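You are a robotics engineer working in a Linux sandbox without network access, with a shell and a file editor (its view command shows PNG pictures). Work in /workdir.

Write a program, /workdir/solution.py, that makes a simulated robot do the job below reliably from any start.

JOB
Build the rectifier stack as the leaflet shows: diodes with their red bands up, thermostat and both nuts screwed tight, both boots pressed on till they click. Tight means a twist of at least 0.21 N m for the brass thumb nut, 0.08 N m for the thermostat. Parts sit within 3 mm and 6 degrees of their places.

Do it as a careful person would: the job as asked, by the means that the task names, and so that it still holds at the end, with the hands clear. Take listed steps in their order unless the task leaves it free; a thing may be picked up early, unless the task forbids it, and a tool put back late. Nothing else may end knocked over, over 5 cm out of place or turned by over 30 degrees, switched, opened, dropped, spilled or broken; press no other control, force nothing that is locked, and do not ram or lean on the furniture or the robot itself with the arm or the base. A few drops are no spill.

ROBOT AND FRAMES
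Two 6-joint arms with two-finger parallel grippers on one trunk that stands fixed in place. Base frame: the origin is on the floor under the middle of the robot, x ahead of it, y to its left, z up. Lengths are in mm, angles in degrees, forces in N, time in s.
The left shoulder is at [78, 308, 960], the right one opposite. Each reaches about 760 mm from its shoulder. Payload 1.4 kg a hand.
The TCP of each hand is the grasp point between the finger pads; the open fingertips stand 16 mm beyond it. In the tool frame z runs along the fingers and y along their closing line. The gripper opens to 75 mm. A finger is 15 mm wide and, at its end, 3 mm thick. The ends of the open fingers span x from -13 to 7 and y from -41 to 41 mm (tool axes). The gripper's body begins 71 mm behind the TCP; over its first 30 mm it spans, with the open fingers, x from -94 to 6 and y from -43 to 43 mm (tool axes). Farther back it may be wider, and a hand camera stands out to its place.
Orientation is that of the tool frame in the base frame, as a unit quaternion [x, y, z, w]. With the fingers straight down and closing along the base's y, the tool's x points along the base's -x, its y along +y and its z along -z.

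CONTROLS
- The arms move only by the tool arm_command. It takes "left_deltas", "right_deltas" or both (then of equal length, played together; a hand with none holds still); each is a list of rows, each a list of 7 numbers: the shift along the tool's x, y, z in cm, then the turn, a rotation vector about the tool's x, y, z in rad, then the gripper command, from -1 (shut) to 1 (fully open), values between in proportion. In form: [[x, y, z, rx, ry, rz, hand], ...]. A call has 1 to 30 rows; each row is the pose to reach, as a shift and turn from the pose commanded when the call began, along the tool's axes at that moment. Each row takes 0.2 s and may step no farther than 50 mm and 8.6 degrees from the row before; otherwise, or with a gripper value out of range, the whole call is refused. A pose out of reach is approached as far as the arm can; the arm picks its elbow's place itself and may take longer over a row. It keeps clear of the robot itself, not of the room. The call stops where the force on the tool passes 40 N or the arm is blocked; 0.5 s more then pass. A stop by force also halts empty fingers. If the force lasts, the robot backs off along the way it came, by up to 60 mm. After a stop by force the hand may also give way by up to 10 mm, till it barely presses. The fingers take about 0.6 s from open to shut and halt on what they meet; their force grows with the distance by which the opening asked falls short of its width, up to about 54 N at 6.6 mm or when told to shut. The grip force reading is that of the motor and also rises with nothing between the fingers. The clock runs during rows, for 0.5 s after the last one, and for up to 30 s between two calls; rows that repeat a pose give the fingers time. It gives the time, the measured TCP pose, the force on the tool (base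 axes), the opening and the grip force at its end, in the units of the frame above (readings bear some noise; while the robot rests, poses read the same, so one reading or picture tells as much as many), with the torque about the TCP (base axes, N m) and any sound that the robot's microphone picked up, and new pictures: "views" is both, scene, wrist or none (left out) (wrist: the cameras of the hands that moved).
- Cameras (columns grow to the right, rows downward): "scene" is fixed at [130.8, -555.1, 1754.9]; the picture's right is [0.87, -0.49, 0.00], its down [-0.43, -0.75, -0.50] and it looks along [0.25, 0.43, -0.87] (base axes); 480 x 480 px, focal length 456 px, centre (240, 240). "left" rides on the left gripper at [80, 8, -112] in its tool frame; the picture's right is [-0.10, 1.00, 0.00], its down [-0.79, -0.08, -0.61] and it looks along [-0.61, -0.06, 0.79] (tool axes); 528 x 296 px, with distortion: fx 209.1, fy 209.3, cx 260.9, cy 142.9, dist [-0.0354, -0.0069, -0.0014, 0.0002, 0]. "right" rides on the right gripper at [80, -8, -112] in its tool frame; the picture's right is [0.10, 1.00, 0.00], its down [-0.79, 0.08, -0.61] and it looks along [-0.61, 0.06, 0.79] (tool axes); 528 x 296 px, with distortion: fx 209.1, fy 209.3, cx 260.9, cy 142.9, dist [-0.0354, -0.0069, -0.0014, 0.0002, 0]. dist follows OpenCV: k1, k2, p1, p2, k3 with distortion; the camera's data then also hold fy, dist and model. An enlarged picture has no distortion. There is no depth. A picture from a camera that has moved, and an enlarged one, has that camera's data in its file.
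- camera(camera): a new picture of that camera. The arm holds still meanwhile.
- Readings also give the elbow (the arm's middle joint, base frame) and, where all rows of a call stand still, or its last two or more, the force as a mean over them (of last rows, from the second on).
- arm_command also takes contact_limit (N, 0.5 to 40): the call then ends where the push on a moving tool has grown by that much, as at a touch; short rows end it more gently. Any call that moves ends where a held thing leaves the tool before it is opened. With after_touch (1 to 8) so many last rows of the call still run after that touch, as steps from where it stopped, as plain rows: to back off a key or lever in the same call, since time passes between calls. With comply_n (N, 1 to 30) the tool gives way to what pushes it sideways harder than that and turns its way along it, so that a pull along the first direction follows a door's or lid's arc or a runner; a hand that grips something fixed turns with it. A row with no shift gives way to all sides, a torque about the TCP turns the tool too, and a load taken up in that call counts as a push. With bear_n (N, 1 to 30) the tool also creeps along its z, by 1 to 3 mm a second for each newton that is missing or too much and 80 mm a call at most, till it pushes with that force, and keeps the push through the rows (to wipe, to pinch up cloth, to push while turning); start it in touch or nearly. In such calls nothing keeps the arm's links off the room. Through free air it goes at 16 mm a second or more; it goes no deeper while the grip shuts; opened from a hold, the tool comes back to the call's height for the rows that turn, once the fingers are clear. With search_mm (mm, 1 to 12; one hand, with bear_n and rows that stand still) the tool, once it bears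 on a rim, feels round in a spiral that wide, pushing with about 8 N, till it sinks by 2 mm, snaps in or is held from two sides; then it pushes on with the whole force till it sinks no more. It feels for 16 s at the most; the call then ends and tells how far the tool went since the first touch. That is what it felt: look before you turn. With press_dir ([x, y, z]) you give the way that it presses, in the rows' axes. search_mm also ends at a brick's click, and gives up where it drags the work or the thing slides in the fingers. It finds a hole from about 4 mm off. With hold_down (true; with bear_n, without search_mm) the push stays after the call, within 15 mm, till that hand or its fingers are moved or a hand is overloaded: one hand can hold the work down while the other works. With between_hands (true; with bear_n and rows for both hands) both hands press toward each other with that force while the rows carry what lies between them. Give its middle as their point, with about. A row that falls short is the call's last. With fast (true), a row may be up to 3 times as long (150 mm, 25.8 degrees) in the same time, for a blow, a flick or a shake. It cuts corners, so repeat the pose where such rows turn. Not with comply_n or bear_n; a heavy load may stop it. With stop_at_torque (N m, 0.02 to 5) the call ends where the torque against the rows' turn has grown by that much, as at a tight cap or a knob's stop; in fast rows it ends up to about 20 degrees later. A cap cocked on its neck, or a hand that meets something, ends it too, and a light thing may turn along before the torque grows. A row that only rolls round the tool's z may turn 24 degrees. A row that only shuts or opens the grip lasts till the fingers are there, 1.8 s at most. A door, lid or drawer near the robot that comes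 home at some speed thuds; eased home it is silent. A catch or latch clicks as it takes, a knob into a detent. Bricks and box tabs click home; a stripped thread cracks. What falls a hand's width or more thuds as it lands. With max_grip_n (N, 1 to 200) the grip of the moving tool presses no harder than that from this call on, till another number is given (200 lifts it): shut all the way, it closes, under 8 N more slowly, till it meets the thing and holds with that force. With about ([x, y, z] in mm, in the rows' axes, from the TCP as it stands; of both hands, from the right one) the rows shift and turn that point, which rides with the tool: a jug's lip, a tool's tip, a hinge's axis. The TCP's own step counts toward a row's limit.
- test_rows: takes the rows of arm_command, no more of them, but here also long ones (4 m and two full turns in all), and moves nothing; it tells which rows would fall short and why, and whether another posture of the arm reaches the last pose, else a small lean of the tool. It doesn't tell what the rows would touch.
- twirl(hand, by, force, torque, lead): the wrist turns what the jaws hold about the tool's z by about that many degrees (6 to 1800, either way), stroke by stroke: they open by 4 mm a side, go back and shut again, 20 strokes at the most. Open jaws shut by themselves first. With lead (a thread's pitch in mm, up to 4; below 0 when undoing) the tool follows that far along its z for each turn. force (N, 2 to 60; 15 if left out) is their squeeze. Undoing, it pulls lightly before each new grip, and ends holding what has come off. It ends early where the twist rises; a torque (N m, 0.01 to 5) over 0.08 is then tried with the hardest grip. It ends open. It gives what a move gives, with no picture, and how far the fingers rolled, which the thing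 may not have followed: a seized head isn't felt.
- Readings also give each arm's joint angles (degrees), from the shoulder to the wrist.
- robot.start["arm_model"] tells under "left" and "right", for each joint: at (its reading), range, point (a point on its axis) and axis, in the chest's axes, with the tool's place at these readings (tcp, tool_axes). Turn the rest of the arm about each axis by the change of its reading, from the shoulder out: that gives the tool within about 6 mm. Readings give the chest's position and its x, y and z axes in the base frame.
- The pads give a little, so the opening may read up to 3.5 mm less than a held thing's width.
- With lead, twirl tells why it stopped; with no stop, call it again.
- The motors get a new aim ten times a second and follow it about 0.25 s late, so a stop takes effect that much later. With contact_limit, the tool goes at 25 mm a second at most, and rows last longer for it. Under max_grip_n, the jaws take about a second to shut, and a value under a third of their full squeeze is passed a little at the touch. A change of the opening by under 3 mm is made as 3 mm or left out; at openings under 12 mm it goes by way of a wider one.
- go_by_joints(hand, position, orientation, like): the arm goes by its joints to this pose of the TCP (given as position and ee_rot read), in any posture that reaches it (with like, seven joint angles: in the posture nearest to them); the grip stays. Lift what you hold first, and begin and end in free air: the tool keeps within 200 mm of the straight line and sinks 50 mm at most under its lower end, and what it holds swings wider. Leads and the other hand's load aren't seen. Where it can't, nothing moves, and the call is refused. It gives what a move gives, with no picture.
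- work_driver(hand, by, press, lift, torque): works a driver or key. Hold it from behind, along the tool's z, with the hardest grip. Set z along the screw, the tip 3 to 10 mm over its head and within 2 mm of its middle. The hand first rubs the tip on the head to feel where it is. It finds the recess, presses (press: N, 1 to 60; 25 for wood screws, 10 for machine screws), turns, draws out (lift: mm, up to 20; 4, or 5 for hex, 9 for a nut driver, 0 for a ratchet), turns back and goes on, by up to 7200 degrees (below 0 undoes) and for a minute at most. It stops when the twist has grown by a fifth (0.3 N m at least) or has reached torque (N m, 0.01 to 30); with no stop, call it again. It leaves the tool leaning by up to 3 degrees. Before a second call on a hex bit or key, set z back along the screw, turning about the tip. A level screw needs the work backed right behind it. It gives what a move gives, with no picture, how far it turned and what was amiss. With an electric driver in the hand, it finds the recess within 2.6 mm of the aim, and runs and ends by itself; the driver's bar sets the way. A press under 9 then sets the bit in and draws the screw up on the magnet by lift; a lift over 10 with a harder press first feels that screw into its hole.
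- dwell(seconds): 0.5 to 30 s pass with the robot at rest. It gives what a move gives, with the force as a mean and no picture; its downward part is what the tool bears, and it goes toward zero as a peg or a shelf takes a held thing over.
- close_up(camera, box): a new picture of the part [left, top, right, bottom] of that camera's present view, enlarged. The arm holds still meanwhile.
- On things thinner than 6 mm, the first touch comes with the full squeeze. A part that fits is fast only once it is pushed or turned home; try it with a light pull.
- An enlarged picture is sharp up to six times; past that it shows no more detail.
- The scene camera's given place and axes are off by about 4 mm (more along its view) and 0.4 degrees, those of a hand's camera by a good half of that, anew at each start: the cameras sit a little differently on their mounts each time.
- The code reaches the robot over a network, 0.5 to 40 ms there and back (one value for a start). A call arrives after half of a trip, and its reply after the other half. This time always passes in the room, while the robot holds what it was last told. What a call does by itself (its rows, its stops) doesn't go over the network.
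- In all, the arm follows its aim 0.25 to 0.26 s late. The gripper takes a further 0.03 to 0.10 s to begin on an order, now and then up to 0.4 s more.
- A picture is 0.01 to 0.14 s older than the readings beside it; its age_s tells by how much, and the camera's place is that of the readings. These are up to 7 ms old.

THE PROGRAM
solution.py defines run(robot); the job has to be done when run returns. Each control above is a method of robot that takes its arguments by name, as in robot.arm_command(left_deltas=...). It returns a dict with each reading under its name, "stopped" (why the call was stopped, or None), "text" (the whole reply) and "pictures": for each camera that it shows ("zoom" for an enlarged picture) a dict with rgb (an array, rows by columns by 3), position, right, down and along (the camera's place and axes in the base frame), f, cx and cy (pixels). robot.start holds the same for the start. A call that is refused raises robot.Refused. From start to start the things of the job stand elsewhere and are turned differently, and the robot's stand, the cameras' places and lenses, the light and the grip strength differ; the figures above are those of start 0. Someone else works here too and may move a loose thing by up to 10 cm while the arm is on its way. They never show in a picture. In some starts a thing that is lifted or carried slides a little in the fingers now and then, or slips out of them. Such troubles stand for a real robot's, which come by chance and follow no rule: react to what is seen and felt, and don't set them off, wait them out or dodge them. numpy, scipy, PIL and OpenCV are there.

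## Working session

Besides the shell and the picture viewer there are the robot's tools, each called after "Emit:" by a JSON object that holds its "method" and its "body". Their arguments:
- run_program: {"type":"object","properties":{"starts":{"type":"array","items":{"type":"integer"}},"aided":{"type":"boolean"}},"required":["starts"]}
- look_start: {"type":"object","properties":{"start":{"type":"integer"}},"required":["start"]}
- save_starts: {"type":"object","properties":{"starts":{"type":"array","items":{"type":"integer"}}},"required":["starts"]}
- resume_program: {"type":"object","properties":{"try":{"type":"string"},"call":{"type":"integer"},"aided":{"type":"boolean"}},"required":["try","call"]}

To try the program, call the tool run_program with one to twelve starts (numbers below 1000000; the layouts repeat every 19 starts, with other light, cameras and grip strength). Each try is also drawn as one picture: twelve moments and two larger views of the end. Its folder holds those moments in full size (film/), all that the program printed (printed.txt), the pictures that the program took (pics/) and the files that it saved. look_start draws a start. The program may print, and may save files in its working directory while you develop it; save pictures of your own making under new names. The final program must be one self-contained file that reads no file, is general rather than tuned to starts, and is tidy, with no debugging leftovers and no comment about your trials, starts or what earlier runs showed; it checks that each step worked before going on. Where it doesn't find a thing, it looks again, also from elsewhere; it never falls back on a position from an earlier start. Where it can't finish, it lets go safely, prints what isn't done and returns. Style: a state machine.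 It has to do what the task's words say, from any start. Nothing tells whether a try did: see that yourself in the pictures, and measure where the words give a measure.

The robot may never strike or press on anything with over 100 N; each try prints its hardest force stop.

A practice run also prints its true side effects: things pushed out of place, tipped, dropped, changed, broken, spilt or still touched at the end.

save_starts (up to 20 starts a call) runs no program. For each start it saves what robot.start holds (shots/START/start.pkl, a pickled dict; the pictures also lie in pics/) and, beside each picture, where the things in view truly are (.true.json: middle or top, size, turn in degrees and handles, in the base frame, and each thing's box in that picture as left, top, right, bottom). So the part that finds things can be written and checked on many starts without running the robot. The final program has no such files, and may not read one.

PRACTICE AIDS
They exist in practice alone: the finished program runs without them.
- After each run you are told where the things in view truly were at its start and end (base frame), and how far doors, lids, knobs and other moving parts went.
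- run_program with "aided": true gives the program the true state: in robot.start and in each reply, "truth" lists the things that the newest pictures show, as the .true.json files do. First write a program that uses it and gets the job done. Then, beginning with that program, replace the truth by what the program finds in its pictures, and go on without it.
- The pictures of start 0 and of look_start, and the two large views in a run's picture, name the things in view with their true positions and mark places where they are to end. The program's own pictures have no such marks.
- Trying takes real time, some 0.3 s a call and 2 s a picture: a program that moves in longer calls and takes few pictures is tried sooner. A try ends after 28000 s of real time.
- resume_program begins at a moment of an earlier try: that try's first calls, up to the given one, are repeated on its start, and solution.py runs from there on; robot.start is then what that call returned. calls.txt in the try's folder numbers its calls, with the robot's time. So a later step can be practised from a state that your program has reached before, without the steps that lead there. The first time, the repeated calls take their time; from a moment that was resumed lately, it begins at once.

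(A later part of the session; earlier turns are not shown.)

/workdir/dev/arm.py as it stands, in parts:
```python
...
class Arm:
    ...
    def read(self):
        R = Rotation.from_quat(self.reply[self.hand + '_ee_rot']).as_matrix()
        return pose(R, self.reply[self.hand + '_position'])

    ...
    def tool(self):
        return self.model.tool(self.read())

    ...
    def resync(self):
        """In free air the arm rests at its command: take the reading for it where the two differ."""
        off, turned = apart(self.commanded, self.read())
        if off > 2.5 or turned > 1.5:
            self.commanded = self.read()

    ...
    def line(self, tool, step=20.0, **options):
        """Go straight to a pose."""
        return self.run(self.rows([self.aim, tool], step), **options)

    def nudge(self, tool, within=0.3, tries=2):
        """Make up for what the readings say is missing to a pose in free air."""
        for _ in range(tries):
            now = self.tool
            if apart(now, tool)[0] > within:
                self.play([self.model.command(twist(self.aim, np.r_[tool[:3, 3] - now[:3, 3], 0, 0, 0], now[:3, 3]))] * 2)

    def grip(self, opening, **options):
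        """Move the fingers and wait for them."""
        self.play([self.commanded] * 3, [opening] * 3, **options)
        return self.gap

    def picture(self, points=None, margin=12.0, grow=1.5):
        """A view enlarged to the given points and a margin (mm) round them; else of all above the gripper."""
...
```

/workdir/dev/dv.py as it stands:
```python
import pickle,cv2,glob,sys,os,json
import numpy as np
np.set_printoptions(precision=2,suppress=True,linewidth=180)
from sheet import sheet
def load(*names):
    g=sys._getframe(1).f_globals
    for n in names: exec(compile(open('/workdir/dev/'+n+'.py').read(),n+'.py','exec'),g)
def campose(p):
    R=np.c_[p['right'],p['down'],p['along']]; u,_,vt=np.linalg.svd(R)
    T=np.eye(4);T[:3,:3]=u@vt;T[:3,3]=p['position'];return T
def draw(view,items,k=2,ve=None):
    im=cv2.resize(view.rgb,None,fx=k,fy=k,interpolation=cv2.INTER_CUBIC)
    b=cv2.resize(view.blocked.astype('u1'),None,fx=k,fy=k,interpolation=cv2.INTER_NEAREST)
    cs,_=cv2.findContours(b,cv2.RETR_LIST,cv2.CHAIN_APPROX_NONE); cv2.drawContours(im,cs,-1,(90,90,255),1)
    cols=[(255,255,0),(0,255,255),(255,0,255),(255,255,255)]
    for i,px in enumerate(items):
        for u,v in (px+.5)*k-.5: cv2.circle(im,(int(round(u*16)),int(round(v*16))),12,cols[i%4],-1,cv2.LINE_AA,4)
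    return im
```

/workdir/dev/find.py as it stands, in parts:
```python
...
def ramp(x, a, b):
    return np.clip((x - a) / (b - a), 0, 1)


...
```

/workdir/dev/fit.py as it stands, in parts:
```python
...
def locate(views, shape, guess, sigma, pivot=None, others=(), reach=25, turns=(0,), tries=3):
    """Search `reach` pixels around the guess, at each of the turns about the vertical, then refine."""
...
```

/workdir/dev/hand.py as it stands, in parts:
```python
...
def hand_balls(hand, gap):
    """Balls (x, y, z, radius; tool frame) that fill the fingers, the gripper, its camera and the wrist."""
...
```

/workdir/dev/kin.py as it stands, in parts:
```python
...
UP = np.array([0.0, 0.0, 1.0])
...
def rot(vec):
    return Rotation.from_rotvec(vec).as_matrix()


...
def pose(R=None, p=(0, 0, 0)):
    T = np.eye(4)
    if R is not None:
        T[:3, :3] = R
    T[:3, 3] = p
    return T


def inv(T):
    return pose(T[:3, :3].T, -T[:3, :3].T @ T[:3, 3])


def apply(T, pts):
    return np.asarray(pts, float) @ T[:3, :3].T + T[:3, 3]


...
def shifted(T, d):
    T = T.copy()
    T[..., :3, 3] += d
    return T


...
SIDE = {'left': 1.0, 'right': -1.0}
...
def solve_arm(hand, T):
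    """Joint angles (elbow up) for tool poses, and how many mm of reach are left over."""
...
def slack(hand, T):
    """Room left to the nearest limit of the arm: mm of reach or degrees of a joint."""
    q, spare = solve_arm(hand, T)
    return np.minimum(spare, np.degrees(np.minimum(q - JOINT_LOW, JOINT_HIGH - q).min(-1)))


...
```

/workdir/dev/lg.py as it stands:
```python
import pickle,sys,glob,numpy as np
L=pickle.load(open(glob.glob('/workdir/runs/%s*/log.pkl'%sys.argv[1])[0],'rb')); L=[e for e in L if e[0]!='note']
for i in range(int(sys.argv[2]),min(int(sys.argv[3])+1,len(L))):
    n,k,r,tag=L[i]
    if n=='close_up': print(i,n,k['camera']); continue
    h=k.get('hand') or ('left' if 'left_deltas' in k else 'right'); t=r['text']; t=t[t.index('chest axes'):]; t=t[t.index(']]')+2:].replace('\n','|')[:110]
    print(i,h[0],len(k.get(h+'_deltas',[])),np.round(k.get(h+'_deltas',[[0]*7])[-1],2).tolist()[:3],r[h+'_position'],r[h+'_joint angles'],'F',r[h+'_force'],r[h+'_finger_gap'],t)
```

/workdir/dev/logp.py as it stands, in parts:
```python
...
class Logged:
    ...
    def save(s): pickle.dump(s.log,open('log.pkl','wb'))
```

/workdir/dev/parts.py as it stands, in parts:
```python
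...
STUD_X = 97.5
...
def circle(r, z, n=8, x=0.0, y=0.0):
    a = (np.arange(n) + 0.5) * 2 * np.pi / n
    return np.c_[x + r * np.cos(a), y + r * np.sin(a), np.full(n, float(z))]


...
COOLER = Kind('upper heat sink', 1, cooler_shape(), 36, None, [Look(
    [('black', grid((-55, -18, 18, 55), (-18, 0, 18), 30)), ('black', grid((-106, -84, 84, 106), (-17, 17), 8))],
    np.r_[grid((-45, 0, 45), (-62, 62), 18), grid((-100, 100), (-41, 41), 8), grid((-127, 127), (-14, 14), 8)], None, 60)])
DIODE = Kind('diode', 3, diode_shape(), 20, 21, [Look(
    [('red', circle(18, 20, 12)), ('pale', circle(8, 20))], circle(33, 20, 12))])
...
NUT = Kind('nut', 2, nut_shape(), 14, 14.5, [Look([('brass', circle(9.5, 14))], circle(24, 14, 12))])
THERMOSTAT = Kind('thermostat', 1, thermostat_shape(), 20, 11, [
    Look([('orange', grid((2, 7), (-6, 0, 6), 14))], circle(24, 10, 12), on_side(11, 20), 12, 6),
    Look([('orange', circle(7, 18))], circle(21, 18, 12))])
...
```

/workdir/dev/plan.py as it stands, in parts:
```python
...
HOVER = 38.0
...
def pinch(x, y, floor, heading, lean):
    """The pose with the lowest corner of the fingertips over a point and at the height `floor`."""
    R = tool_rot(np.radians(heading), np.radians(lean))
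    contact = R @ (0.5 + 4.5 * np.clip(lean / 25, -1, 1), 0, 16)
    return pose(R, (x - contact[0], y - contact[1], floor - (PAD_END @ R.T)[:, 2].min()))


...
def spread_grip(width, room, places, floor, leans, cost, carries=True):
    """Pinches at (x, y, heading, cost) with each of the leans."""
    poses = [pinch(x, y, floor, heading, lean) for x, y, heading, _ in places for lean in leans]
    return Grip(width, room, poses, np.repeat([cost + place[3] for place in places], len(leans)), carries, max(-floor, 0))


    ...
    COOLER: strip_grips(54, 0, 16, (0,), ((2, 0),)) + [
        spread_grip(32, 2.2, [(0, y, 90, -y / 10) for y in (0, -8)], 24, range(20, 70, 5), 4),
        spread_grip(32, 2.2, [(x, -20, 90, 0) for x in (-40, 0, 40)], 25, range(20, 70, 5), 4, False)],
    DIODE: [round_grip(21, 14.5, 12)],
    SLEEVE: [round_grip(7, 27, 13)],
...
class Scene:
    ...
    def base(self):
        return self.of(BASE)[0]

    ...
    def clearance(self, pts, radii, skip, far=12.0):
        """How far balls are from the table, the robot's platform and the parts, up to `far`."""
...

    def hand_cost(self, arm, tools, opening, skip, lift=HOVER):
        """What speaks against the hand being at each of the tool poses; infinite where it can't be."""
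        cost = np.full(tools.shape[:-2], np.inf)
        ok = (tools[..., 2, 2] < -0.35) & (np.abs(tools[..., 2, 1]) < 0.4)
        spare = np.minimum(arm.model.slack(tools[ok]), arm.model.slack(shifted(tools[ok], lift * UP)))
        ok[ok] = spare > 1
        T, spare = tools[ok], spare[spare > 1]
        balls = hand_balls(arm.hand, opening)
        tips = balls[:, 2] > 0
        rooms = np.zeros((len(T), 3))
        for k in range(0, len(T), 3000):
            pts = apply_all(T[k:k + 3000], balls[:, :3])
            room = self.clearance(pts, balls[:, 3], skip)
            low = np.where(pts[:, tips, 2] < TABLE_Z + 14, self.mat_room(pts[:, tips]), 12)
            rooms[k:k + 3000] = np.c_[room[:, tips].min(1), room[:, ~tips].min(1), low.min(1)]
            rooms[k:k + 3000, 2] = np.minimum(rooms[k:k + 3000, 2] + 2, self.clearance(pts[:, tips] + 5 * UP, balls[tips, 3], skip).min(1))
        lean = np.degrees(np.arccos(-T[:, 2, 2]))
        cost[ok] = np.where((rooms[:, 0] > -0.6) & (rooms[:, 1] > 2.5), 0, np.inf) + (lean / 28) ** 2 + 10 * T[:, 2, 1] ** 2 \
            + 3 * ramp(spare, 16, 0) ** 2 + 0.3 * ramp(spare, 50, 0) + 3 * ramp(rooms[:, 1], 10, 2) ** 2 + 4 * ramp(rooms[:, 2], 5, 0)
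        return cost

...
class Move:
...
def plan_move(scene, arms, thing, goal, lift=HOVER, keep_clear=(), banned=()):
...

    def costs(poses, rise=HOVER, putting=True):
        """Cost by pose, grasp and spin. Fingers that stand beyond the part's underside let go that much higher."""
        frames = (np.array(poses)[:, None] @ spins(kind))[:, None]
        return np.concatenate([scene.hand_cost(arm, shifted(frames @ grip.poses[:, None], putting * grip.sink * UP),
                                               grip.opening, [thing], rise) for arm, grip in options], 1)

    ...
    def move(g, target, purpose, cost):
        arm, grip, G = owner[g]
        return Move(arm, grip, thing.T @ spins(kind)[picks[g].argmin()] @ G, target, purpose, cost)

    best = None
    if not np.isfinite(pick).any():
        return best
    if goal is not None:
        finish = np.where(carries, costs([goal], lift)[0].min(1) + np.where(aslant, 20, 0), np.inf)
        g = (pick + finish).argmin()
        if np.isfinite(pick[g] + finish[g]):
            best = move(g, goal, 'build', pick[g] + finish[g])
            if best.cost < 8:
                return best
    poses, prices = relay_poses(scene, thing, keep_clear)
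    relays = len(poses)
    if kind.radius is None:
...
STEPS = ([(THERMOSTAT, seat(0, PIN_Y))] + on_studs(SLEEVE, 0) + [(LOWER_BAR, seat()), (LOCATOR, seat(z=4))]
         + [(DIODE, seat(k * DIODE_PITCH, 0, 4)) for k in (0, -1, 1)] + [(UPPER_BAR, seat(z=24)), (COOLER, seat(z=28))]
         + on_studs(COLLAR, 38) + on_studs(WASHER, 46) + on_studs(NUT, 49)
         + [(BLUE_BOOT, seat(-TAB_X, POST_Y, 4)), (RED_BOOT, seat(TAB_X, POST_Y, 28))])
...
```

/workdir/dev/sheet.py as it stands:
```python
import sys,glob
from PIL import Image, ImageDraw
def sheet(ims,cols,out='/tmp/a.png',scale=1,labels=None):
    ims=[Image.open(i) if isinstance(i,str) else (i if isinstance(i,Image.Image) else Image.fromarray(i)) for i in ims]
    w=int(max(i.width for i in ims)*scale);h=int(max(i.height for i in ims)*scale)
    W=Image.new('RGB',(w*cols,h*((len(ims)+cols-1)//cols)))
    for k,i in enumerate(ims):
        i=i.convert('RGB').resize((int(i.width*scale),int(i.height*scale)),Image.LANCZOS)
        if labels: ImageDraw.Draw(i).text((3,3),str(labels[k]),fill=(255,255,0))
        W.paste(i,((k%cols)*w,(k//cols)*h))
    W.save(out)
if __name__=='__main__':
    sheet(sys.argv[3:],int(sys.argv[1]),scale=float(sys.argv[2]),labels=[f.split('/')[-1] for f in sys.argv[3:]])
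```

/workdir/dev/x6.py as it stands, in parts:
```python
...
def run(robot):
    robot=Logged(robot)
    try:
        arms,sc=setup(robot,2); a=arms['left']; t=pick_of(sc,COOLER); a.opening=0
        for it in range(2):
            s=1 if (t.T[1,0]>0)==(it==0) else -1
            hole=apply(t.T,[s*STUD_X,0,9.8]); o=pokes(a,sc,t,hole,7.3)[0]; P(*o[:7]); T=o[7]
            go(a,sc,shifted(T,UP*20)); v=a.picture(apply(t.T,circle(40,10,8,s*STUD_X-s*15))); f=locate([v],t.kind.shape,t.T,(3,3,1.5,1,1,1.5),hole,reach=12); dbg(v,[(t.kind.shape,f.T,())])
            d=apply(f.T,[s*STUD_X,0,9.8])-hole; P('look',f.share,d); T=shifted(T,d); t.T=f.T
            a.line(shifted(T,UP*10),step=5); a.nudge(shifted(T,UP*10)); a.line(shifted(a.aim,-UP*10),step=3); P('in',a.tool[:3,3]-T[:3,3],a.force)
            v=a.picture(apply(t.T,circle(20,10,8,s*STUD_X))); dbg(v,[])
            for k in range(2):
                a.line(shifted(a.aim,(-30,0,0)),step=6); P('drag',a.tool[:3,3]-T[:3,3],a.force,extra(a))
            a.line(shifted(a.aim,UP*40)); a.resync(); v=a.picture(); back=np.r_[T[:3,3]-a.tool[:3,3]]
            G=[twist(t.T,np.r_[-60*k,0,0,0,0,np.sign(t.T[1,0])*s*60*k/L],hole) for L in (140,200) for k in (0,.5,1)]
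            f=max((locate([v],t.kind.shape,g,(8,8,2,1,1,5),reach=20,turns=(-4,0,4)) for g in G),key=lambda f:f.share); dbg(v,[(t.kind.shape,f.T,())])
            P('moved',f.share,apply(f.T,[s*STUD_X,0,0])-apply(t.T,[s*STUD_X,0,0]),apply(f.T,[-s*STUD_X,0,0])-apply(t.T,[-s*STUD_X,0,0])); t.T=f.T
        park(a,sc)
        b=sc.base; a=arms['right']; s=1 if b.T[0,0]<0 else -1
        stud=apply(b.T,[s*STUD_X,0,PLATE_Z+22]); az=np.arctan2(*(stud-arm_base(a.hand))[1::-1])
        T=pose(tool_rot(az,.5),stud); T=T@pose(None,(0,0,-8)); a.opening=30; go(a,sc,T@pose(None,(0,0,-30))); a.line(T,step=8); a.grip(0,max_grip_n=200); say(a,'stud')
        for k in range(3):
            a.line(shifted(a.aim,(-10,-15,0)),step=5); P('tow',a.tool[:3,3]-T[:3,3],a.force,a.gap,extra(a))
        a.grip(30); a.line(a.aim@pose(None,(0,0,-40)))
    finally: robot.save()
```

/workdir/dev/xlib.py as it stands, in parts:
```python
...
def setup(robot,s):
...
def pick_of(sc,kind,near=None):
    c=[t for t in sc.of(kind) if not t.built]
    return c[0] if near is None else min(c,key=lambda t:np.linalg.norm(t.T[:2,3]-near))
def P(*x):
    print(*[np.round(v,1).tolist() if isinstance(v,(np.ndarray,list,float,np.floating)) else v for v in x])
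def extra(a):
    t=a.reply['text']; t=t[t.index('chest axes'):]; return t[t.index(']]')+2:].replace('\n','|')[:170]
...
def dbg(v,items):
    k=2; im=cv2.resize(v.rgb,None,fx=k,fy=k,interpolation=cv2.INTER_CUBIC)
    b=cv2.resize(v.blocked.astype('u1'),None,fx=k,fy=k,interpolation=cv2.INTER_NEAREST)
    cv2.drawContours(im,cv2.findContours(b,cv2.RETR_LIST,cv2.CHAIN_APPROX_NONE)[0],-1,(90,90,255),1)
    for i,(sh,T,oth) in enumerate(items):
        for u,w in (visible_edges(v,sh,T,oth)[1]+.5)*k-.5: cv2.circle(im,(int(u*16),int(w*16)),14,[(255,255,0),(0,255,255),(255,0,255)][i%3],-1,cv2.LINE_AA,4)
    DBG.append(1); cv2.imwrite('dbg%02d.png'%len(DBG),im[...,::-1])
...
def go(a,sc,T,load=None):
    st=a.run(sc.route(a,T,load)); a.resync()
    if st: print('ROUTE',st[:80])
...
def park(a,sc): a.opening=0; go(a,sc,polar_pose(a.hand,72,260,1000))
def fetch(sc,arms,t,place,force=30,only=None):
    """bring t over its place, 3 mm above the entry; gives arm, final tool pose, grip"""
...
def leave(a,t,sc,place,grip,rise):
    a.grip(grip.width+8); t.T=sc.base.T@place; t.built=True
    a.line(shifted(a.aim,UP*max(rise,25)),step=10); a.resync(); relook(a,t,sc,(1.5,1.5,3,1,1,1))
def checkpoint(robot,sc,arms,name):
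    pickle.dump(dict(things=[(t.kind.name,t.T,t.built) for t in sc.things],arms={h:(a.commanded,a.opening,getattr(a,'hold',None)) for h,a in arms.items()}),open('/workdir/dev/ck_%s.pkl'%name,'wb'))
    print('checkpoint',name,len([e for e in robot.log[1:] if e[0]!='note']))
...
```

View /tmp/a.png

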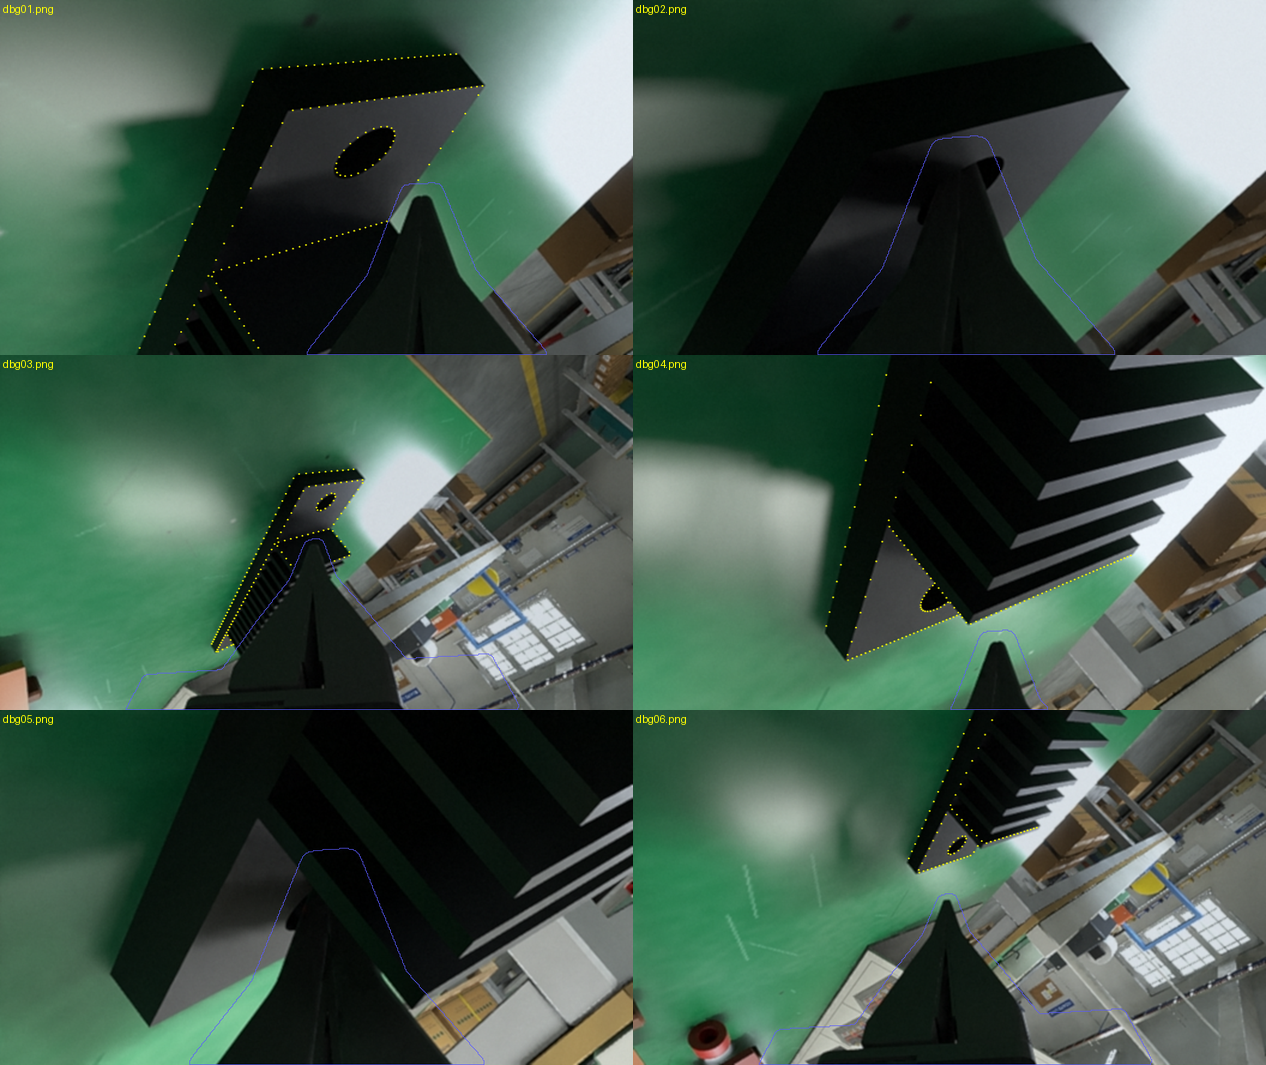

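```bash
cd /workdir/dev; cat > t_lag.py <<'E'
from data import *
load('kin')
def track(run):
    L=pickle.load(open(glob.glob('/workdir/runs/%s*/log.pkl'%run)[0],'rb')); L=[e for e in L if e[0]!='note']
    rd=lambda r,h: pose(Rotation.from_quat(r[h+'_ee_rot']).as_matrix(),r[h+'_position'])
    C={h:rd(L[0][2],h) for h in SIDE}; out=[]
    for i,(n,k,r,tag) in enumerate(L):
        if n!='arm_command': continue
        h='left' if 'left_deltas' in k else 'right'; row=k[h+'_deltas'][-1]; old=C[h]
        C[h]=old@pose(rot(row[3:6]),np.array(row[:3])*10)
        if r['stopped'] or 'bear_n' in k or 'out of reach' in r['text']: C[h]=rd(r,h); continue
        qc,q0,q=(np.degrees(solve_arm(h,T)[0]) for T in (C[h],old,rd(r,h)))
        out.append((i,h,qc-q0,q-qc,rd(r,h)[:3,3]-C[h][:3,3],r[h+'_force'],r['time']-L[i-1][2]['time'],len(k[h+'_deltas'])))
    return out
if __name__=='__main__':
  for i,h,dq,e,p,F,dt,n in track(sys.argv[1]):
    if int(sys.argv[2])<=i<=int(sys.argv[3]): print(i,h[0],'dq',dq.round(1)[:4],'err',e.round(2),'p',p.round(1),'%.1f'%(dt-.2*n))
E
python t_lag.py 019 1 31
```

```text
Traceback (most recent call last):
  File "/workdir/dev/t_lag.py", line 16, in <module>
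    for i,h,dq,e,p,F,dt,n in track(sys.argv[1]):
                             ~~~~~^^^^^^^^^^^^^
  File "/workdir/dev/t_lag.py", line 13, in track
    out.append((i,h,qc-q0,q-qc,rd(r,h)[:3,3]-C[h][:3,3],r[h+'_force'],r['time']-L[i-1][2]['time'],len(k[h+'_deltas'])))
                                                                                ~~~~~~~~~^^^^^^^^
KeyError: 'time'
```

```bash
cd /workdir/dev; sed -i "s/r\['time'\]-L\[i-1\]\[2\]\['time'\]/r['time']-[e[2]['time'] for e in L[:i] if 'time' in e[2]][-1]/" t_lag.py; python t_lag.py 019 1 31
```

```text
1 l dq [ 59.2  72.7 -58.6 -61. ] err [-0.09 -1.24  2.67 -1.6   0.09  0.42] p [-2.1  0.8 -0.3] 2.4
3 l dq [-0.1 -0.5  3.  -2.5] err [-0.09 -0.55  1.68 -1.    0.11  0.31] p [-2.4  0.8 -2.9] 0.8
4 l dq [ 0.1  0.9 -2.5  1.6] err [-0.13 -0.82  1.91 -1.44 -0.18  0.19] p [-0.8  0.8 -0. ] 0.5
5 l dq [-0.  -0.6  1.8 -1.3] err [-0.06 -0.43  1.62 -1.    0.05  0.36] p [-2.4  0.2 -3.9] 0.6
6 l dq [ 0.   1.3 -0.4 -0.9] err [-0.02 -0.75  1.77 -1.24  0.13  0.2 ] p [-1.1  0.3 -0.4] 0.5
8 l dq [ -0.7 -10.7  22.3 -11.4] err [ 0.02  0.01  0.15 -2.06 -0.2  -0.02] p [5.7 0.5 5. ] 0.6
9 l dq [-0.8 -6.9 14.6 -7.5] err [-0.03  0.07  0.35 -0.07  0.07  0.14] p [-2.1  0.1 -2.9] 0.6
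10 l dq [-0.  -5.2  0.1  5.1] err [-0.07  0.23  0.05 -0.3   0.11  0.2 ] p [-0.3  1.  -2.1] 0.5
12 l dq [ 19.3  21.3 -36.    8.7] err [-0.11 -0.76  1.46 -0.85 -0.19  0.18] p [-0.9  0.9  0.8] 2.3
14 l dq [-0.1  1.1  0.6 -1.7] err [ 0.01 -0.21  0.88 -0.73 -0.    0.09] p [-0.8 -0.1 -1.7] 0.7
15 l dq [-0.   0.2 -0.8  0.6] err [ 0.01 -0.4   1.23 -1.02  0.01  0.21] p [-0.8 -0.1 -1.2] 0.5
16 l dq [-0.   0.1  0.  -0.1] err [-0.03 -0.45  1.38 -1.02  0.01  0.16] p [-1.1  0.4 -1.7] 0.5
17 l dq [ 0.   1.5 -0.7 -0.8] err [ 0.   -0.36  1.05 -0.65  0.03  0.06] p [-1.1  0.1 -1.4] 0.6
19 l dq [  0.2 -10.8  22.7 -11.9] err [-0.07  0.03  0.15 -1.68 -0.01  0.01] p [4.  0.4 3.9] 0.6
20 l dq [ 0.3 -6.9 14.9 -8. ] err [-0.05  0.22  0.27 -0.26  0.1   0.01] p [-1.4  1.  -3.3] 0.6
21 l dq [-0.  -5.4  0.6  4.8] err [-0.11  0.17  0.41 -0.62  0.05 -0.06] p [-0.6  1.4 -2.7] 0.5
23 l dq [-77.  -52.4  17.2  87.8] err [-0.04  0.37 -0.12 -0.09  0.02  0.06] p [ 0.2  1.1 -1.2] 1.0
24 r dq [113.7  -4.6  49.  -72.9] err [-0.41  0.13 -0.39  0.41 -0.06 -0.25] p [ 2.  -1.1  0.7] 0.8
25 r dq [ 0.   7.8 -0.7 -7.1] err [-0.42  0.1  -0.64  0.84 -0.09 -0.21] p [ 2.2 -1.   1.2] 0.5
26 r dq [0. 0. 0. 0.] err [-0.44  0.14 -0.28  0.02 -0.55 -0.06] p [1.8 0.4 0.5] 0.8
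27 r dq [-1.  -3.3  4.  -0.7] err [-0.44  0.59 -0.47 -1.35 -0.13 -0.38] p [7.  3.1 0.8] 0.5
28 r dq [-1.1 -3.4  3.9 -0.4] err [-0.36  0.64 -0.55 -1.2  -0.04 -0.45] p [6.8 3.1 0.9] 0.6
29 r dq [-1.3 -3.6  3.8 -0.1] err [-0.62  0.62 -0.5  -1.04 -0.34 -0.74] p [6.5 2.  0.8] 0.5
30 r dq [0. 0. 0. 0.] err [-0.77  0.34 -0.37 -0.28 -0.4  -0.7 ] p [ 4.2 -0.4  0.5] 0.7
31 r dq [ -0.4 -12.4  -0.4  12.9] err [-0.92  0.57 -0.44 -0.24 -0.46 -0.58] p [ 4.  -0.6  0.2] 0.6
```

```bash
cd /workdir/dev; python - <<'E'
s=open('x6.py').read()
s=s.replace("""            v=a.picture(apply(t.T,circle(20,10,8,s*STUD_X))); dbg(v,[])
""","""            a.line(shifted(a.aim,(-5,0,-(9,16)[it])),step=4); P('press',a.tool[:3,3]-T[:3,3],a.force)
""")
s=s[:s.index("        park(a,sc)\n")]+"    finally: robot.save()\n"
open('x7.py','w').write(s)
E
./mk.sh kin.py fit.py parts.py hand.py arm.py find.py plan.py logp.py xlib.py x7.py
```

```text
(no output)
```

Emit:
{"method": "resume_program", "body": {"try": "010_start2", "call": 90}}

```text
start 2: the program ran to its end; ended at 189 s after 22 calls; force stops 0; side effects: none; picture: runs/020_start2/film.png
truly, at the start (base frame, mm): lower heat sink middle [387.0, -81.0, 785.0], turned 3.0 degrees; lower bus bar middle [538.0, 231.0, 752.0], turned -87.0 degrees; upper bus bar middle [374.0, -385.0, 747.0], turned 165.0 degrees; diode locator middle [657.0, -60.0, 745.0], turned -77.0 degrees; disc diode middle [506.0, 402.0, 740.0], turned 152.0 degrees; disc diode middle [311.0, 178.0, 740.0], turned 143.0 degrees; disc diode middle [237.0, 316.0, 740.0], turned 146.0 degrees; upper heat sink middle [757.0, 346.0, 748.0], turned -82.0 degrees; stud sleeve middle [447.0, -249.0, 748.0], turned -160.0 degrees; insulating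 collar middle [635.0, -599.0, 734.0], turned 177.0 degrees; thrust washer middle [531.0, -564.0, 743.0], turned -70.0 degrees; stud sleeve middle [636.0, -284.0, 748.0], turned -71.0 degrees; insulating collar middle [441.0, -567.0, 734.0], turned 84.0 degrees; thrust washer middle [579.0, -546.0, 743.0], turned -70.0 degrees; blue terminal boot middle [407.0, 268.0, 739.0], turned -32.0 degrees; red terminal boot middle [632.0, 105.0, 739.0], turned 98.0 degrees
truly, at the end (base frame, mm): lower heat sink middle [387.0, -81.0, 785.0], turned 3.0 degrees; lower bus bar middle [538.0, 231.0, 752.0], turned -87.0 degrees; upper bus bar middle [374.0, -385.0, 747.0], turned 165.0 degrees; diode locator middle [657.0, -60.0, 745.0], turned -77.0 degrees; disc diode middle [506.0, 402.0, 740.0], turned 152.0 degrees; disc diode middle [311.0, 178.0, 740.0], turned 143.0 degrees; upper heat sink middle [734.0, 346.0, 748.0], turned -86.0 degrees; stud sleeve middle [447.0, -249.0, 748.0], turned -160.0 degrees; insulating collar middle [635.0, -599.0, 734.0], turned 177.0 degrees; thrust washer middle [531.0, -564.0, 743.0], turned -70.0 degrees; stud sleeve middle [636.0, -284.0, 748.0], turned -71.0 degrees; insulating collar middle [441.0, -567.0, 734.0], turned 84.0 degrees; thrust washer middle [579.0, -546.0, 743.0], turned -70.0 degrees; blue terminal boot middle [407.0, 268.0, 739.0], turned -32.0 degrees; red terminal boot middle [632.0, 105.0, 739.0], turned 98.0 degrees; brass thumb nut middle [709.0, -466.0, 737.0], turned 114.0 degrees
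-0.4 -20 48 45 4.5 13.5 7.2
look 0.7 [-2.8, 0.0, 1.6]
in [0.1, -0.5, 1.1] [4.2, 1.6, -1.1]
press [0.8, 0.6, -1.1] [7.8, 1.2, 1.5]
drag [-23.8, -0.7, 3.5] [5.7, 0.9, 1.1] 
drag [-59.2, 0.9, -4.5] [4.3, 0.4, -1.3] 
moved 0.8 [-16.0, -1.2, 0.1] [-0.1, 1.7, 0.4]
0.2 -20 52 45 4.5 16.1 6.3
look 0.9 [-0.4, -0.1, -1.4]
in [1.9, 0.7, 2.7] [-4.4, -0.5, 1.6]
press [4.1, 0.5, -2.9] [2.1, 0.4, 2.3]
drag [-19.9, -0.5, 0.9] [6.0, -0.1, 0.7] 
drag [-48.6, -0.7, 2.7] [3.4, 0.3, 2.1] 
moved 0.8 [-25.1, -7.7, -1.8] [6.4, -3.2, -5.6]
```

```bash
cd /workdir/dev; cat > x8.py <<'E'

def run(robot):
    robot=Logged(robot)
    try:
        arms,sc=setup(robot,2); a=arms['left']; t=pick_of(sc,COOLER)
        for it in range(2):
            a.opening=18; out=[]; B=hand_balls(a.hand,18); B=B[B[:,2]<0]
            for s in (1,-1):
              for h in (90,-90):
                for lean in range(20,56,2):
                    T=t.T@pinch(s*108.3,0,4.8,h,lean); sl=min(a.model.slack(T),a.model.slack(shifted(T,UP*20))); room=sc.clearance(apply(T,B[:,:3]),B[:,3],[]).min()
                    if sl>1 and room>2: out.append(((lean/30)**2+3*ramp(sl,16,0)**2+3*ramp(room,12,2),s,lean,sl,room,T))
            o=min(out,key=lambda o:o[0]); P(*o[:5]); T=o[5]; s=o[1]; hole=apply(t.T,[s*STUD_X,0,9.8])
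            go(a,sc,shifted(T,UP*20)); v=a.picture(apply(t.T,circle(40,10,8,s*STUD_X-s*15))); f=locate([v],t.kind.shape,t.T,(3,3,1.5,1,1,1.5),hole,reach=12); dbg(v,[(t.kind.shape,f.T,())])
            d=apply(f.T,[s*STUD_X,0,9.8])-hole; P('look',f.share,d); T=shifted(T,d); t.T=f.T
            a.line(shifted(T,UP*10),step=5); a.nudge(shifted(T,UP*10)); a.line(shifted(a.aim,-UP*(a.tool[2,3]-T[2,3])),step=3); P('in',a.tool[:3,3]-T[:3,3],a.force)
            a.grip(0,max_grip_n=200); P('grip',a.gap,a.tool[:3,3]-T[:3,3],a.force)
            v=a.picture(apply(t.T,circle(20,10,8,s*STUD_X))); dbg(v,[]); a.hold=inv(a.tool)@t.T
            for k in range(2):
                a.line(shifted(a.aim,(-25,0,0)),step=6); P('drag',a.tool[:3,3]-T[:3,3],a.force,a.gap,extra(a))
            G=a.tool@a.hold; a.grip(18); a.line(shifted(a.aim,UP*40)); a.resync(); v=a.picture()
            f=locate([v],t.kind.shape,G,(8,8,2,1,1,8),hole,reach=20,turns=(-12,-6,0,6,12)); dbg(v,[(t.kind.shape,f.T,())])
            P('moved',f.share,apply(f.T,[s*STUD_X,0,0])-apply(t.T,[s*STUD_X,0,0]),apply(f.T,[-s*STUD_X,0,0])-apply(t.T,[-s*STUD_X,0,0])); t.T=f.T
    finally: robot.save()
E
./mk.sh kin.py fit.py parts.py hand.py arm.py find.py plan.py logp.py xlib.py x8.py
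```

```text
(no output)
```

Emit:
{"method": "resume_program", "body": {"try": "010_start2", "call": 90}}

```text
start 2: the program ran to its end; ended at 187 s after 26 calls; force stops 0; side effects: none; picture: runs/021_start2/film.png
truly, at the start (base frame, mm): lower heat sink middle [387.0, -81.0, 785.0], turned 3.0 degrees; lower bus bar middle [538.0, 231.0, 752.0], turned -87.0 degrees; upper bus bar middle [374.0, -385.0, 747.0], turned 165.0 degrees; diode locator middle [657.0, -60.0, 745.0], turned -77.0 degrees; disc diode middle [506.0, 402.0, 740.0], turned 152.0 degrees; disc diode middle [311.0, 178.0, 740.0], turned 143.0 degrees; disc diode middle [237.0, 316.0, 740.0], turned 146.0 degrees; upper heat sink middle [757.0, 346.0, 748.0], turned -82.0 degrees; stud sleeve middle [447.0, -249.0, 748.0], turned -160.0 degrees; insulating collar middle [635.0, -599.0, 734.0], turned 177.0 degrees; thrust washer middle [531.0, -564.0, 743.0], turned -70.0 degrees; stud sleeve middle [636.0, -284.0, 748.0], turned -71.0 degrees; insulating collar middle [441.0, -567.0, 734.0], turned 84.0 degrees; thrust washer middle [579.0, -546.0, 743.0], turned -70.0 degrees; blue terminal boot middle [407.0, 268.0, 739.0], turned -32.0 degrees; red terminal boot middle [632.0, 105.0, 739.0], turned 98.0 degrees
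truly, at the end (base frame, mm): lower heat sink middle [387.0, -81.0, 785.0], turned 3.0 degrees; lower bus bar middle [538.0, 231.0, 752.0], turned -87.0 degrees; upper bus bar middle [374.0, -385.0, 747.0], turned 165.0 degrees; diode locator middle [657.0, -60.0, 745.0], turned -77.0 degrees; disc diode middle [506.0, 402.0, 740.0], turned 152.0 degrees; disc diode middle [311.0, 178.0, 740.0], turned 143.0 degrees; upper heat sink middle [684.0, 346.0, 748.0], turned -72.0 degrees; stud sleeve middle [447.0, -249.0, 748.0], turned -160.0 degrees; insulating collar middle [635.0, -599.0, 734.0], turned 177.0 degrees; thrust washer middle [531.0, -564.0, 743.0], turned -70.0 degrees; stud sleeve middle [636.0, -284.0, 748.0], turned -71.0 degrees; insulating collar middle [441.0, -567.0, 734.0], turned 84.0 degrees; thrust washer middle [579.0, -546.0, 743.0], turned -70.0 degrees; blue terminal boot middle [407.0, 268.0, 739.0], turned -32.0 degrees; red terminal boot middle [632.0, 105.0, 739.0], turned 98.0 degrees; brass thumb nut middle [709.0, -466.0, 737.0], turned 114.0 degrees
4.9 1 52 16.1 5.8
look 0.4 [-2.1, -0.0, 1.3]
in [-1.3, -0.9, 2.0] [-7.9, -1.3, 1.3]
grip 7.7 [-0.2, 0.1, 4.4] [-5.7, -1.8, 1.5]
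drag [-23.4, -0.4, 5.0] [7.3, -0.1, 0.2] 7.7 
drag [-46.5, 0.8, 4.9] [7.2, 1.1, -0.7] 7.7 
moved 0.7 [-45.0, -1.6, 0.3] [-28.1, 1.6, 0.5]
2.6 1 40 19.9 9.2
look 0.6 [-1.4, -0.5, -0.4]
in [-0.7, -0.3, 3.7] [-0.3, -0.5, 0.8]
grip 7.7 [0.2, 0.3, 3.6] [0.2, -0.6, 1.0]
drag [-20.0, 0.2, 4.3] [6.3, 1.6, 0.1] 7.7 
drag [-46.2, -0.1, 4.0] [5.0, 0.6, 0.4] 7.7 
moved 0.7 [-44.7, -0.7, 0.6] [-27.3, 4.3, -0.2]
```

```bash
cd /workdir/dev
python - <<'E'
s=open('plan.py').read()
a=s.index("        spread_grip(32, 2.2, [(0, y, 90"); b=s.index("    DIODE: [round_grip")
s=s[:a]+"        spread_grip(8.2, 5, [(s * 108.3, 0, 90, 0) for s in (-1, 1)], 4.8, range(10, 56, 3), 1, False)],\n"+s[b:]
s=s.replace("def hand_cost(self, arm, tools, opening, skip, lift=HOVER):","def hand_cost(self, arm, tools, opening, skip, lift=HOVER, easy_lean=28):").replace("(lean / 28) ** 2","(lean / easy_lean) ** 2")
s=s.replace("def costs(poses, rise=HOVER, putting=True):","def costs(poses, rise=HOVER, putting=True, easy_lean=28):").replace("grip.opening, [thing], rise) for","grip.opening, [thing], rise, easy_lean) for")
s=s.replace("costs([goal], lift)[0]","costs([goal], lift, True, 6 if kind in (NUT, THERMOSTAT) else 28)[0]")
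open('plan.py','w').write(s)
E
cat > x9.py <<'E'

def call(a,name,**k):
    a.reply=getattr(a.robot,name)(hand=a.hand,**k); a.commanded=a.read(); a.opening=a.gap
def run(robot):
    robot=Logged(robot)
    try:
        arms,sc=setup(robot,2)
        kind,place=STEPS[0]; t=pick_of(sc,kind)
        a,T,grip,rise=fetch(sc,arms,t,place,30); checkpoint(robot,sc,arms,'t0')
        for d in (5,0):
            a.line(shifted(a.aim,-UP*(a.tool[2,3]-T[2,3]-d)),step=3); P('down',a.tool[:3,3]-T[:3,3],a.force,extra(a))
        v=a.picture(apply(sc.base.T@place,circle(20,10))); dbg(v,[])
        for k in range(3):
            call(a,'twirl',by=540,force=15,torque=0.1,lead=0.8); P('twirl',a.tool[:3,3]-T[:3,3],a.force,a.gap); t_=a.reply['text']; print(t_[t_.index(']]')+2:][:500])
        v=a.picture(apply(sc.base.T@place,circle(20,10))); dbg(v,[])
        leave(a,t,sc,place,grip,rise)
    finally: robot.save()
E
./mk.sh kin.py fit.py parts.py hand.py arm.py find.py plan.py logp.py xlib.py x9.py
```

```text
(no output)
```

Emit:
{"method": "resume_program", "body": {"try": "010_start2", "call": 90}}

```text
start 2: the program ran to its end; ended at 357 s after 54 calls; force stops 0; side effects: none; picture: runs/022_start2/film.png
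truly, at the start (base frame, mm): lower heat sink middle [387.0, -81.0, 785.0], turned 3.0 degrees; lower bus bar middle [538.0, 231.0, 752.0], turned -87.0 degrees; upper bus bar middle [374.0, -385.0, 747.0], turned 165.0 degrees; diode locator middle [657.0, -60.0, 745.0], turned -77.0 degrees; disc diode middle [506.0, 402.0, 740.0], turned 152.0 degrees; disc diode middle [311.0, 178.0, 740.0], turned 143.0 degrees; disc diode middle [237.0, 316.0, 740.0], turned 146.0 degrees; upper heat sink middle [757.0, 346.0, 748.0], turned -82.0 degrees; stud sleeve middle [447.0, -249.0, 748.0], turned -160.0 degrees; insulating collar middle [635.0, -599.0, 734.0], turned 177.0 degrees; thrust washer middle [531.0, -564.0, 743.0], turned -70.0 degrees; stud sleeve middle [636.0, -284.0, 748.0], turned -71.0 degrees; insulating collar middle [441.0, -567.0, 734.0], turned 84.0 degrees; thrust washer middle [579.0, -546.0, 743.0], turned -70.0 degrees; blue terminal boot middle [407.0, 268.0, 739.0], turned -32.0 degrees; red terminal boot middle [632.0, 105.0, 739.0], turned 98.0 degrees
truly, at the end (base frame, mm): lower heat sink middle [387.0, -81.0, 785.0], turned 3.0 degrees; lower bus bar middle [538.0, 231.0, 752.0], turned -87.0 degrees; upper bus bar middle [374.0, -385.0, 747.0], turned 165.0 degrees; diode locator middle [657.0, -60.0, 745.0], turned -77.0 degrees; disc diode middle [506.0, 402.0, 740.0], turned 152.0 degrees; disc diode middle [311.0, 178.0, 740.0], turned 143.0 degrees; upper heat sink middle [757.0, 346.0, 748.0], turned -82.0 degrees; stud sleeve middle [447.0, -249.0, 748.0], turned -160.0 degrees; insulating collar middle [635.0, -599.0, 734.0], turned 177.0 degrees; thrust washer middle [531.0, -564.0, 743.0], turned -70.0 degrees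; stud sleeve middle [636.0, -284.0, 748.0], turned -71.0 degrees; insulating collar middle [441.0, -567.0, 734.0], turned 84.0 degrees; thrust washer middle [579.0, -546.0, 743.0], turned -70.0 degrees; blue terminal boot middle [407.0, 268.0, 739.0], turned -32.0 degrees; red terminal boot middle [632.0, 105.0, 739.0], turned 98.0 degrees; brass thumb nut middle [709.0, -466.0, 737.0], turned 114.0 degrees
== thermostat relay right lean 14.3 w 22 cost 14.2
look thermostat 0.6 [-0.1, -1.5, -1.5]
err [0.3, -0.1, 0.9] F [6.6, 0.8, -1.8]
gap 20.5 20.5 F [6.3, 0.7, -2.1] 
inhand 0.6 [-1.8, -0.9, 1.5] turn [0.4, 0.2, -0.2]
put [1.3, 0.1, 1.2] [0.3, 1.0, 1.8]
look thermostat 0.6 [0.7, 0.7, 2.5]
== thermostat relay right lean 50.4 w 22 cost 9.6
look thermostat 0.8 [-0.2, -0.9, -0.7]
err [-0.7, 0.5, -0.9] F [0.0, -1.3, 1.6]
gap 20.5 20.5 F [0.4, 0.4, -0.6] 
inhand 0.9 [-0.2, 0.2, -0.1] turn [0.1, 0.3, 0.1]
put [-1.5, -0.2, -0.2] [-0.6, 0.3, 0.2]
look thermostat 0.8 [-2.2, -0.5, 0.1]
== thermostat build right lean 0.4 w 22 cost 0.1
look thermostat 0.7 [1.0, 0.2, -0.3]
err [-0.1, -0.1, -0.1] F [0.8, -0.2, 1.2]
gap 20.7 20.7 F [-0.6, -0.1, -1.3] 
inhand 0.6 [0.4, 0.1, 0.1] turn [0.1, 0.1, 0.0]
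base 0.8 [-1.4, 1.2, 0.9]
err [0.0, -0.0, 0.0]
checkpoint t0 44
down [0.3, -0.0, 5.7] [-2.1, -2.0, 1.1] 
down [0.4, -0.2, 2.5] [0.9, 1.1, 9.6] 
twirl [1.3, -7.1, 1.5] [2.2, 1.4, 0.9] 20.9

fingers rolled: 183.0
strokes: 5
stopped: the arm has no room for the strokes
twirl [0.2, -12.3, 1.0] [2.0, 1.6, -0.5] 19.8

fingers rolled: 3.0
strokes: 3
stopped: the arm has no room for the strokes
twirl [0.9, -3.5, -2.3] [-0.3, 0.0, 0.1] 75.1

fingers rolled: 38.0
strokes: 2
look thermostat 0.8 [-0.6, 0.4, 3.7]
```

```bash
cd /workdir/dev; python lg.py 022 44 54 | cut -c1-220; python - <<'E'
import pickle
L=pickle.load(open('/workdir/runs/022_start2/log.pkl','rb'))
print(L[50][2]['text'][-600:])
E
python sheet.py 3 0.5 ../runs/022_start2/dbg{03,04,06,07,08,09,10,11,12}.png
```

```text
44 r 2 [0.01, -0.1, -0.06] [391.4, -133.2, 811.1] [33.3, 33.8, 0.0, 100.4, 47.4, 89.7, -78.6] F [-0.2, -1.0, 0.0] 20.7 
45 r 6 [0.0, -0.01, 0.6] [391.7, -133.2, 805.8] [33.2, 34.4, 0.0, 100.9, 46.3, 89.7, -78.6] F [-2.1, -2.0, 1.1] 20.7 
46 r 2 [0.0, -0.01, 0.58] [391.8, -133.4, 802.5] [33.3, 34.8, 0.0, 101.2, 45.6, 90.0, -78.6] F [0.9, 1.1, 9.6] 20.7 
47 close_up right
48 r 0 [0, 0, 0] [387.1, -138.3, 801.7] [19.8, 28.9, 0.0, 111.1, 42.0, 89.3, 116.5] F [2.2, 1.4, 0.9] 20.9 |fingers rolled: 183.0|strokes: 5|stopped: the arm has no room for the strokes
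49 r 0 [0, 0, 0] [386.0, -143.4, 801.3] [18.7, 28.6, 0.0, 112.0, 41.6, 88.4, 116.5] F [2.0, 1.6, -0.5] 19.8 |fingers rolled: 3.0|strokes: 3|stopped: the arm has no room for the strokes
50 r 0 [0, 0, 0] [386.7, -136.0, 798.9] [19.1, 33.4, 0.0, 104.8, 43.8, 88.5, 86.5] F [-0.3, 0.0, 0.1] 75.1 |fingers rolled: 38.0|strokes: 2
51 close_up right
52 r 3 [0.0, 0.0, 0.0] [387.0, -135.5, 799.1] [19.1, 33.4, 0.0, 104.7, 43.8, 88.5, 86.7] F [-0.6, -0.6, 0.7] 30.2 
53 r 6 [0.08, -0.07, -2.51] [386.6, -135.6, 823.1] [19.1, 30.6, 0.0, 102.9, 48.5, 88.5, 86.7] F [0.5, 0.0, -1.7] 30.2 
54 close_up right
_finger_gap: 0.0
left_grip_force: 38.1
left_joint angles: [-71.4, 8.0, 0.0, 92.4, 78.7, 91.1, 0.0]
left_elbow: [77.9, 353.8, 1220.8]
right_position: [386.7, -136.0, 798.9]
right_ee_rot: [0.555, 0.832, -0.006, -0.021]
right_force: [-0.3, 0.0, 0.1]
right_mean force: [-0.22, 0.23, -0.45]
right_wrist_torque: [0.01, 0.0, 0.02]
right_finger_gap: 75.1
right_grip_force: 0.1
right_joint angles: [19.1, 33.4, 0.0, 104.8, 43.8, 88.5, 86.5]
right_elbow: [216.0, -246.1, 1179.9]
chest position: [-0.2, -0.0, 960.0]
chest axes: [[1.0, 0.0, 0.0], [0.0, 1.0, 0.0], [0.0, 0.0, 1.0]]
fingers rolled: 38.0
strokes: 2
```

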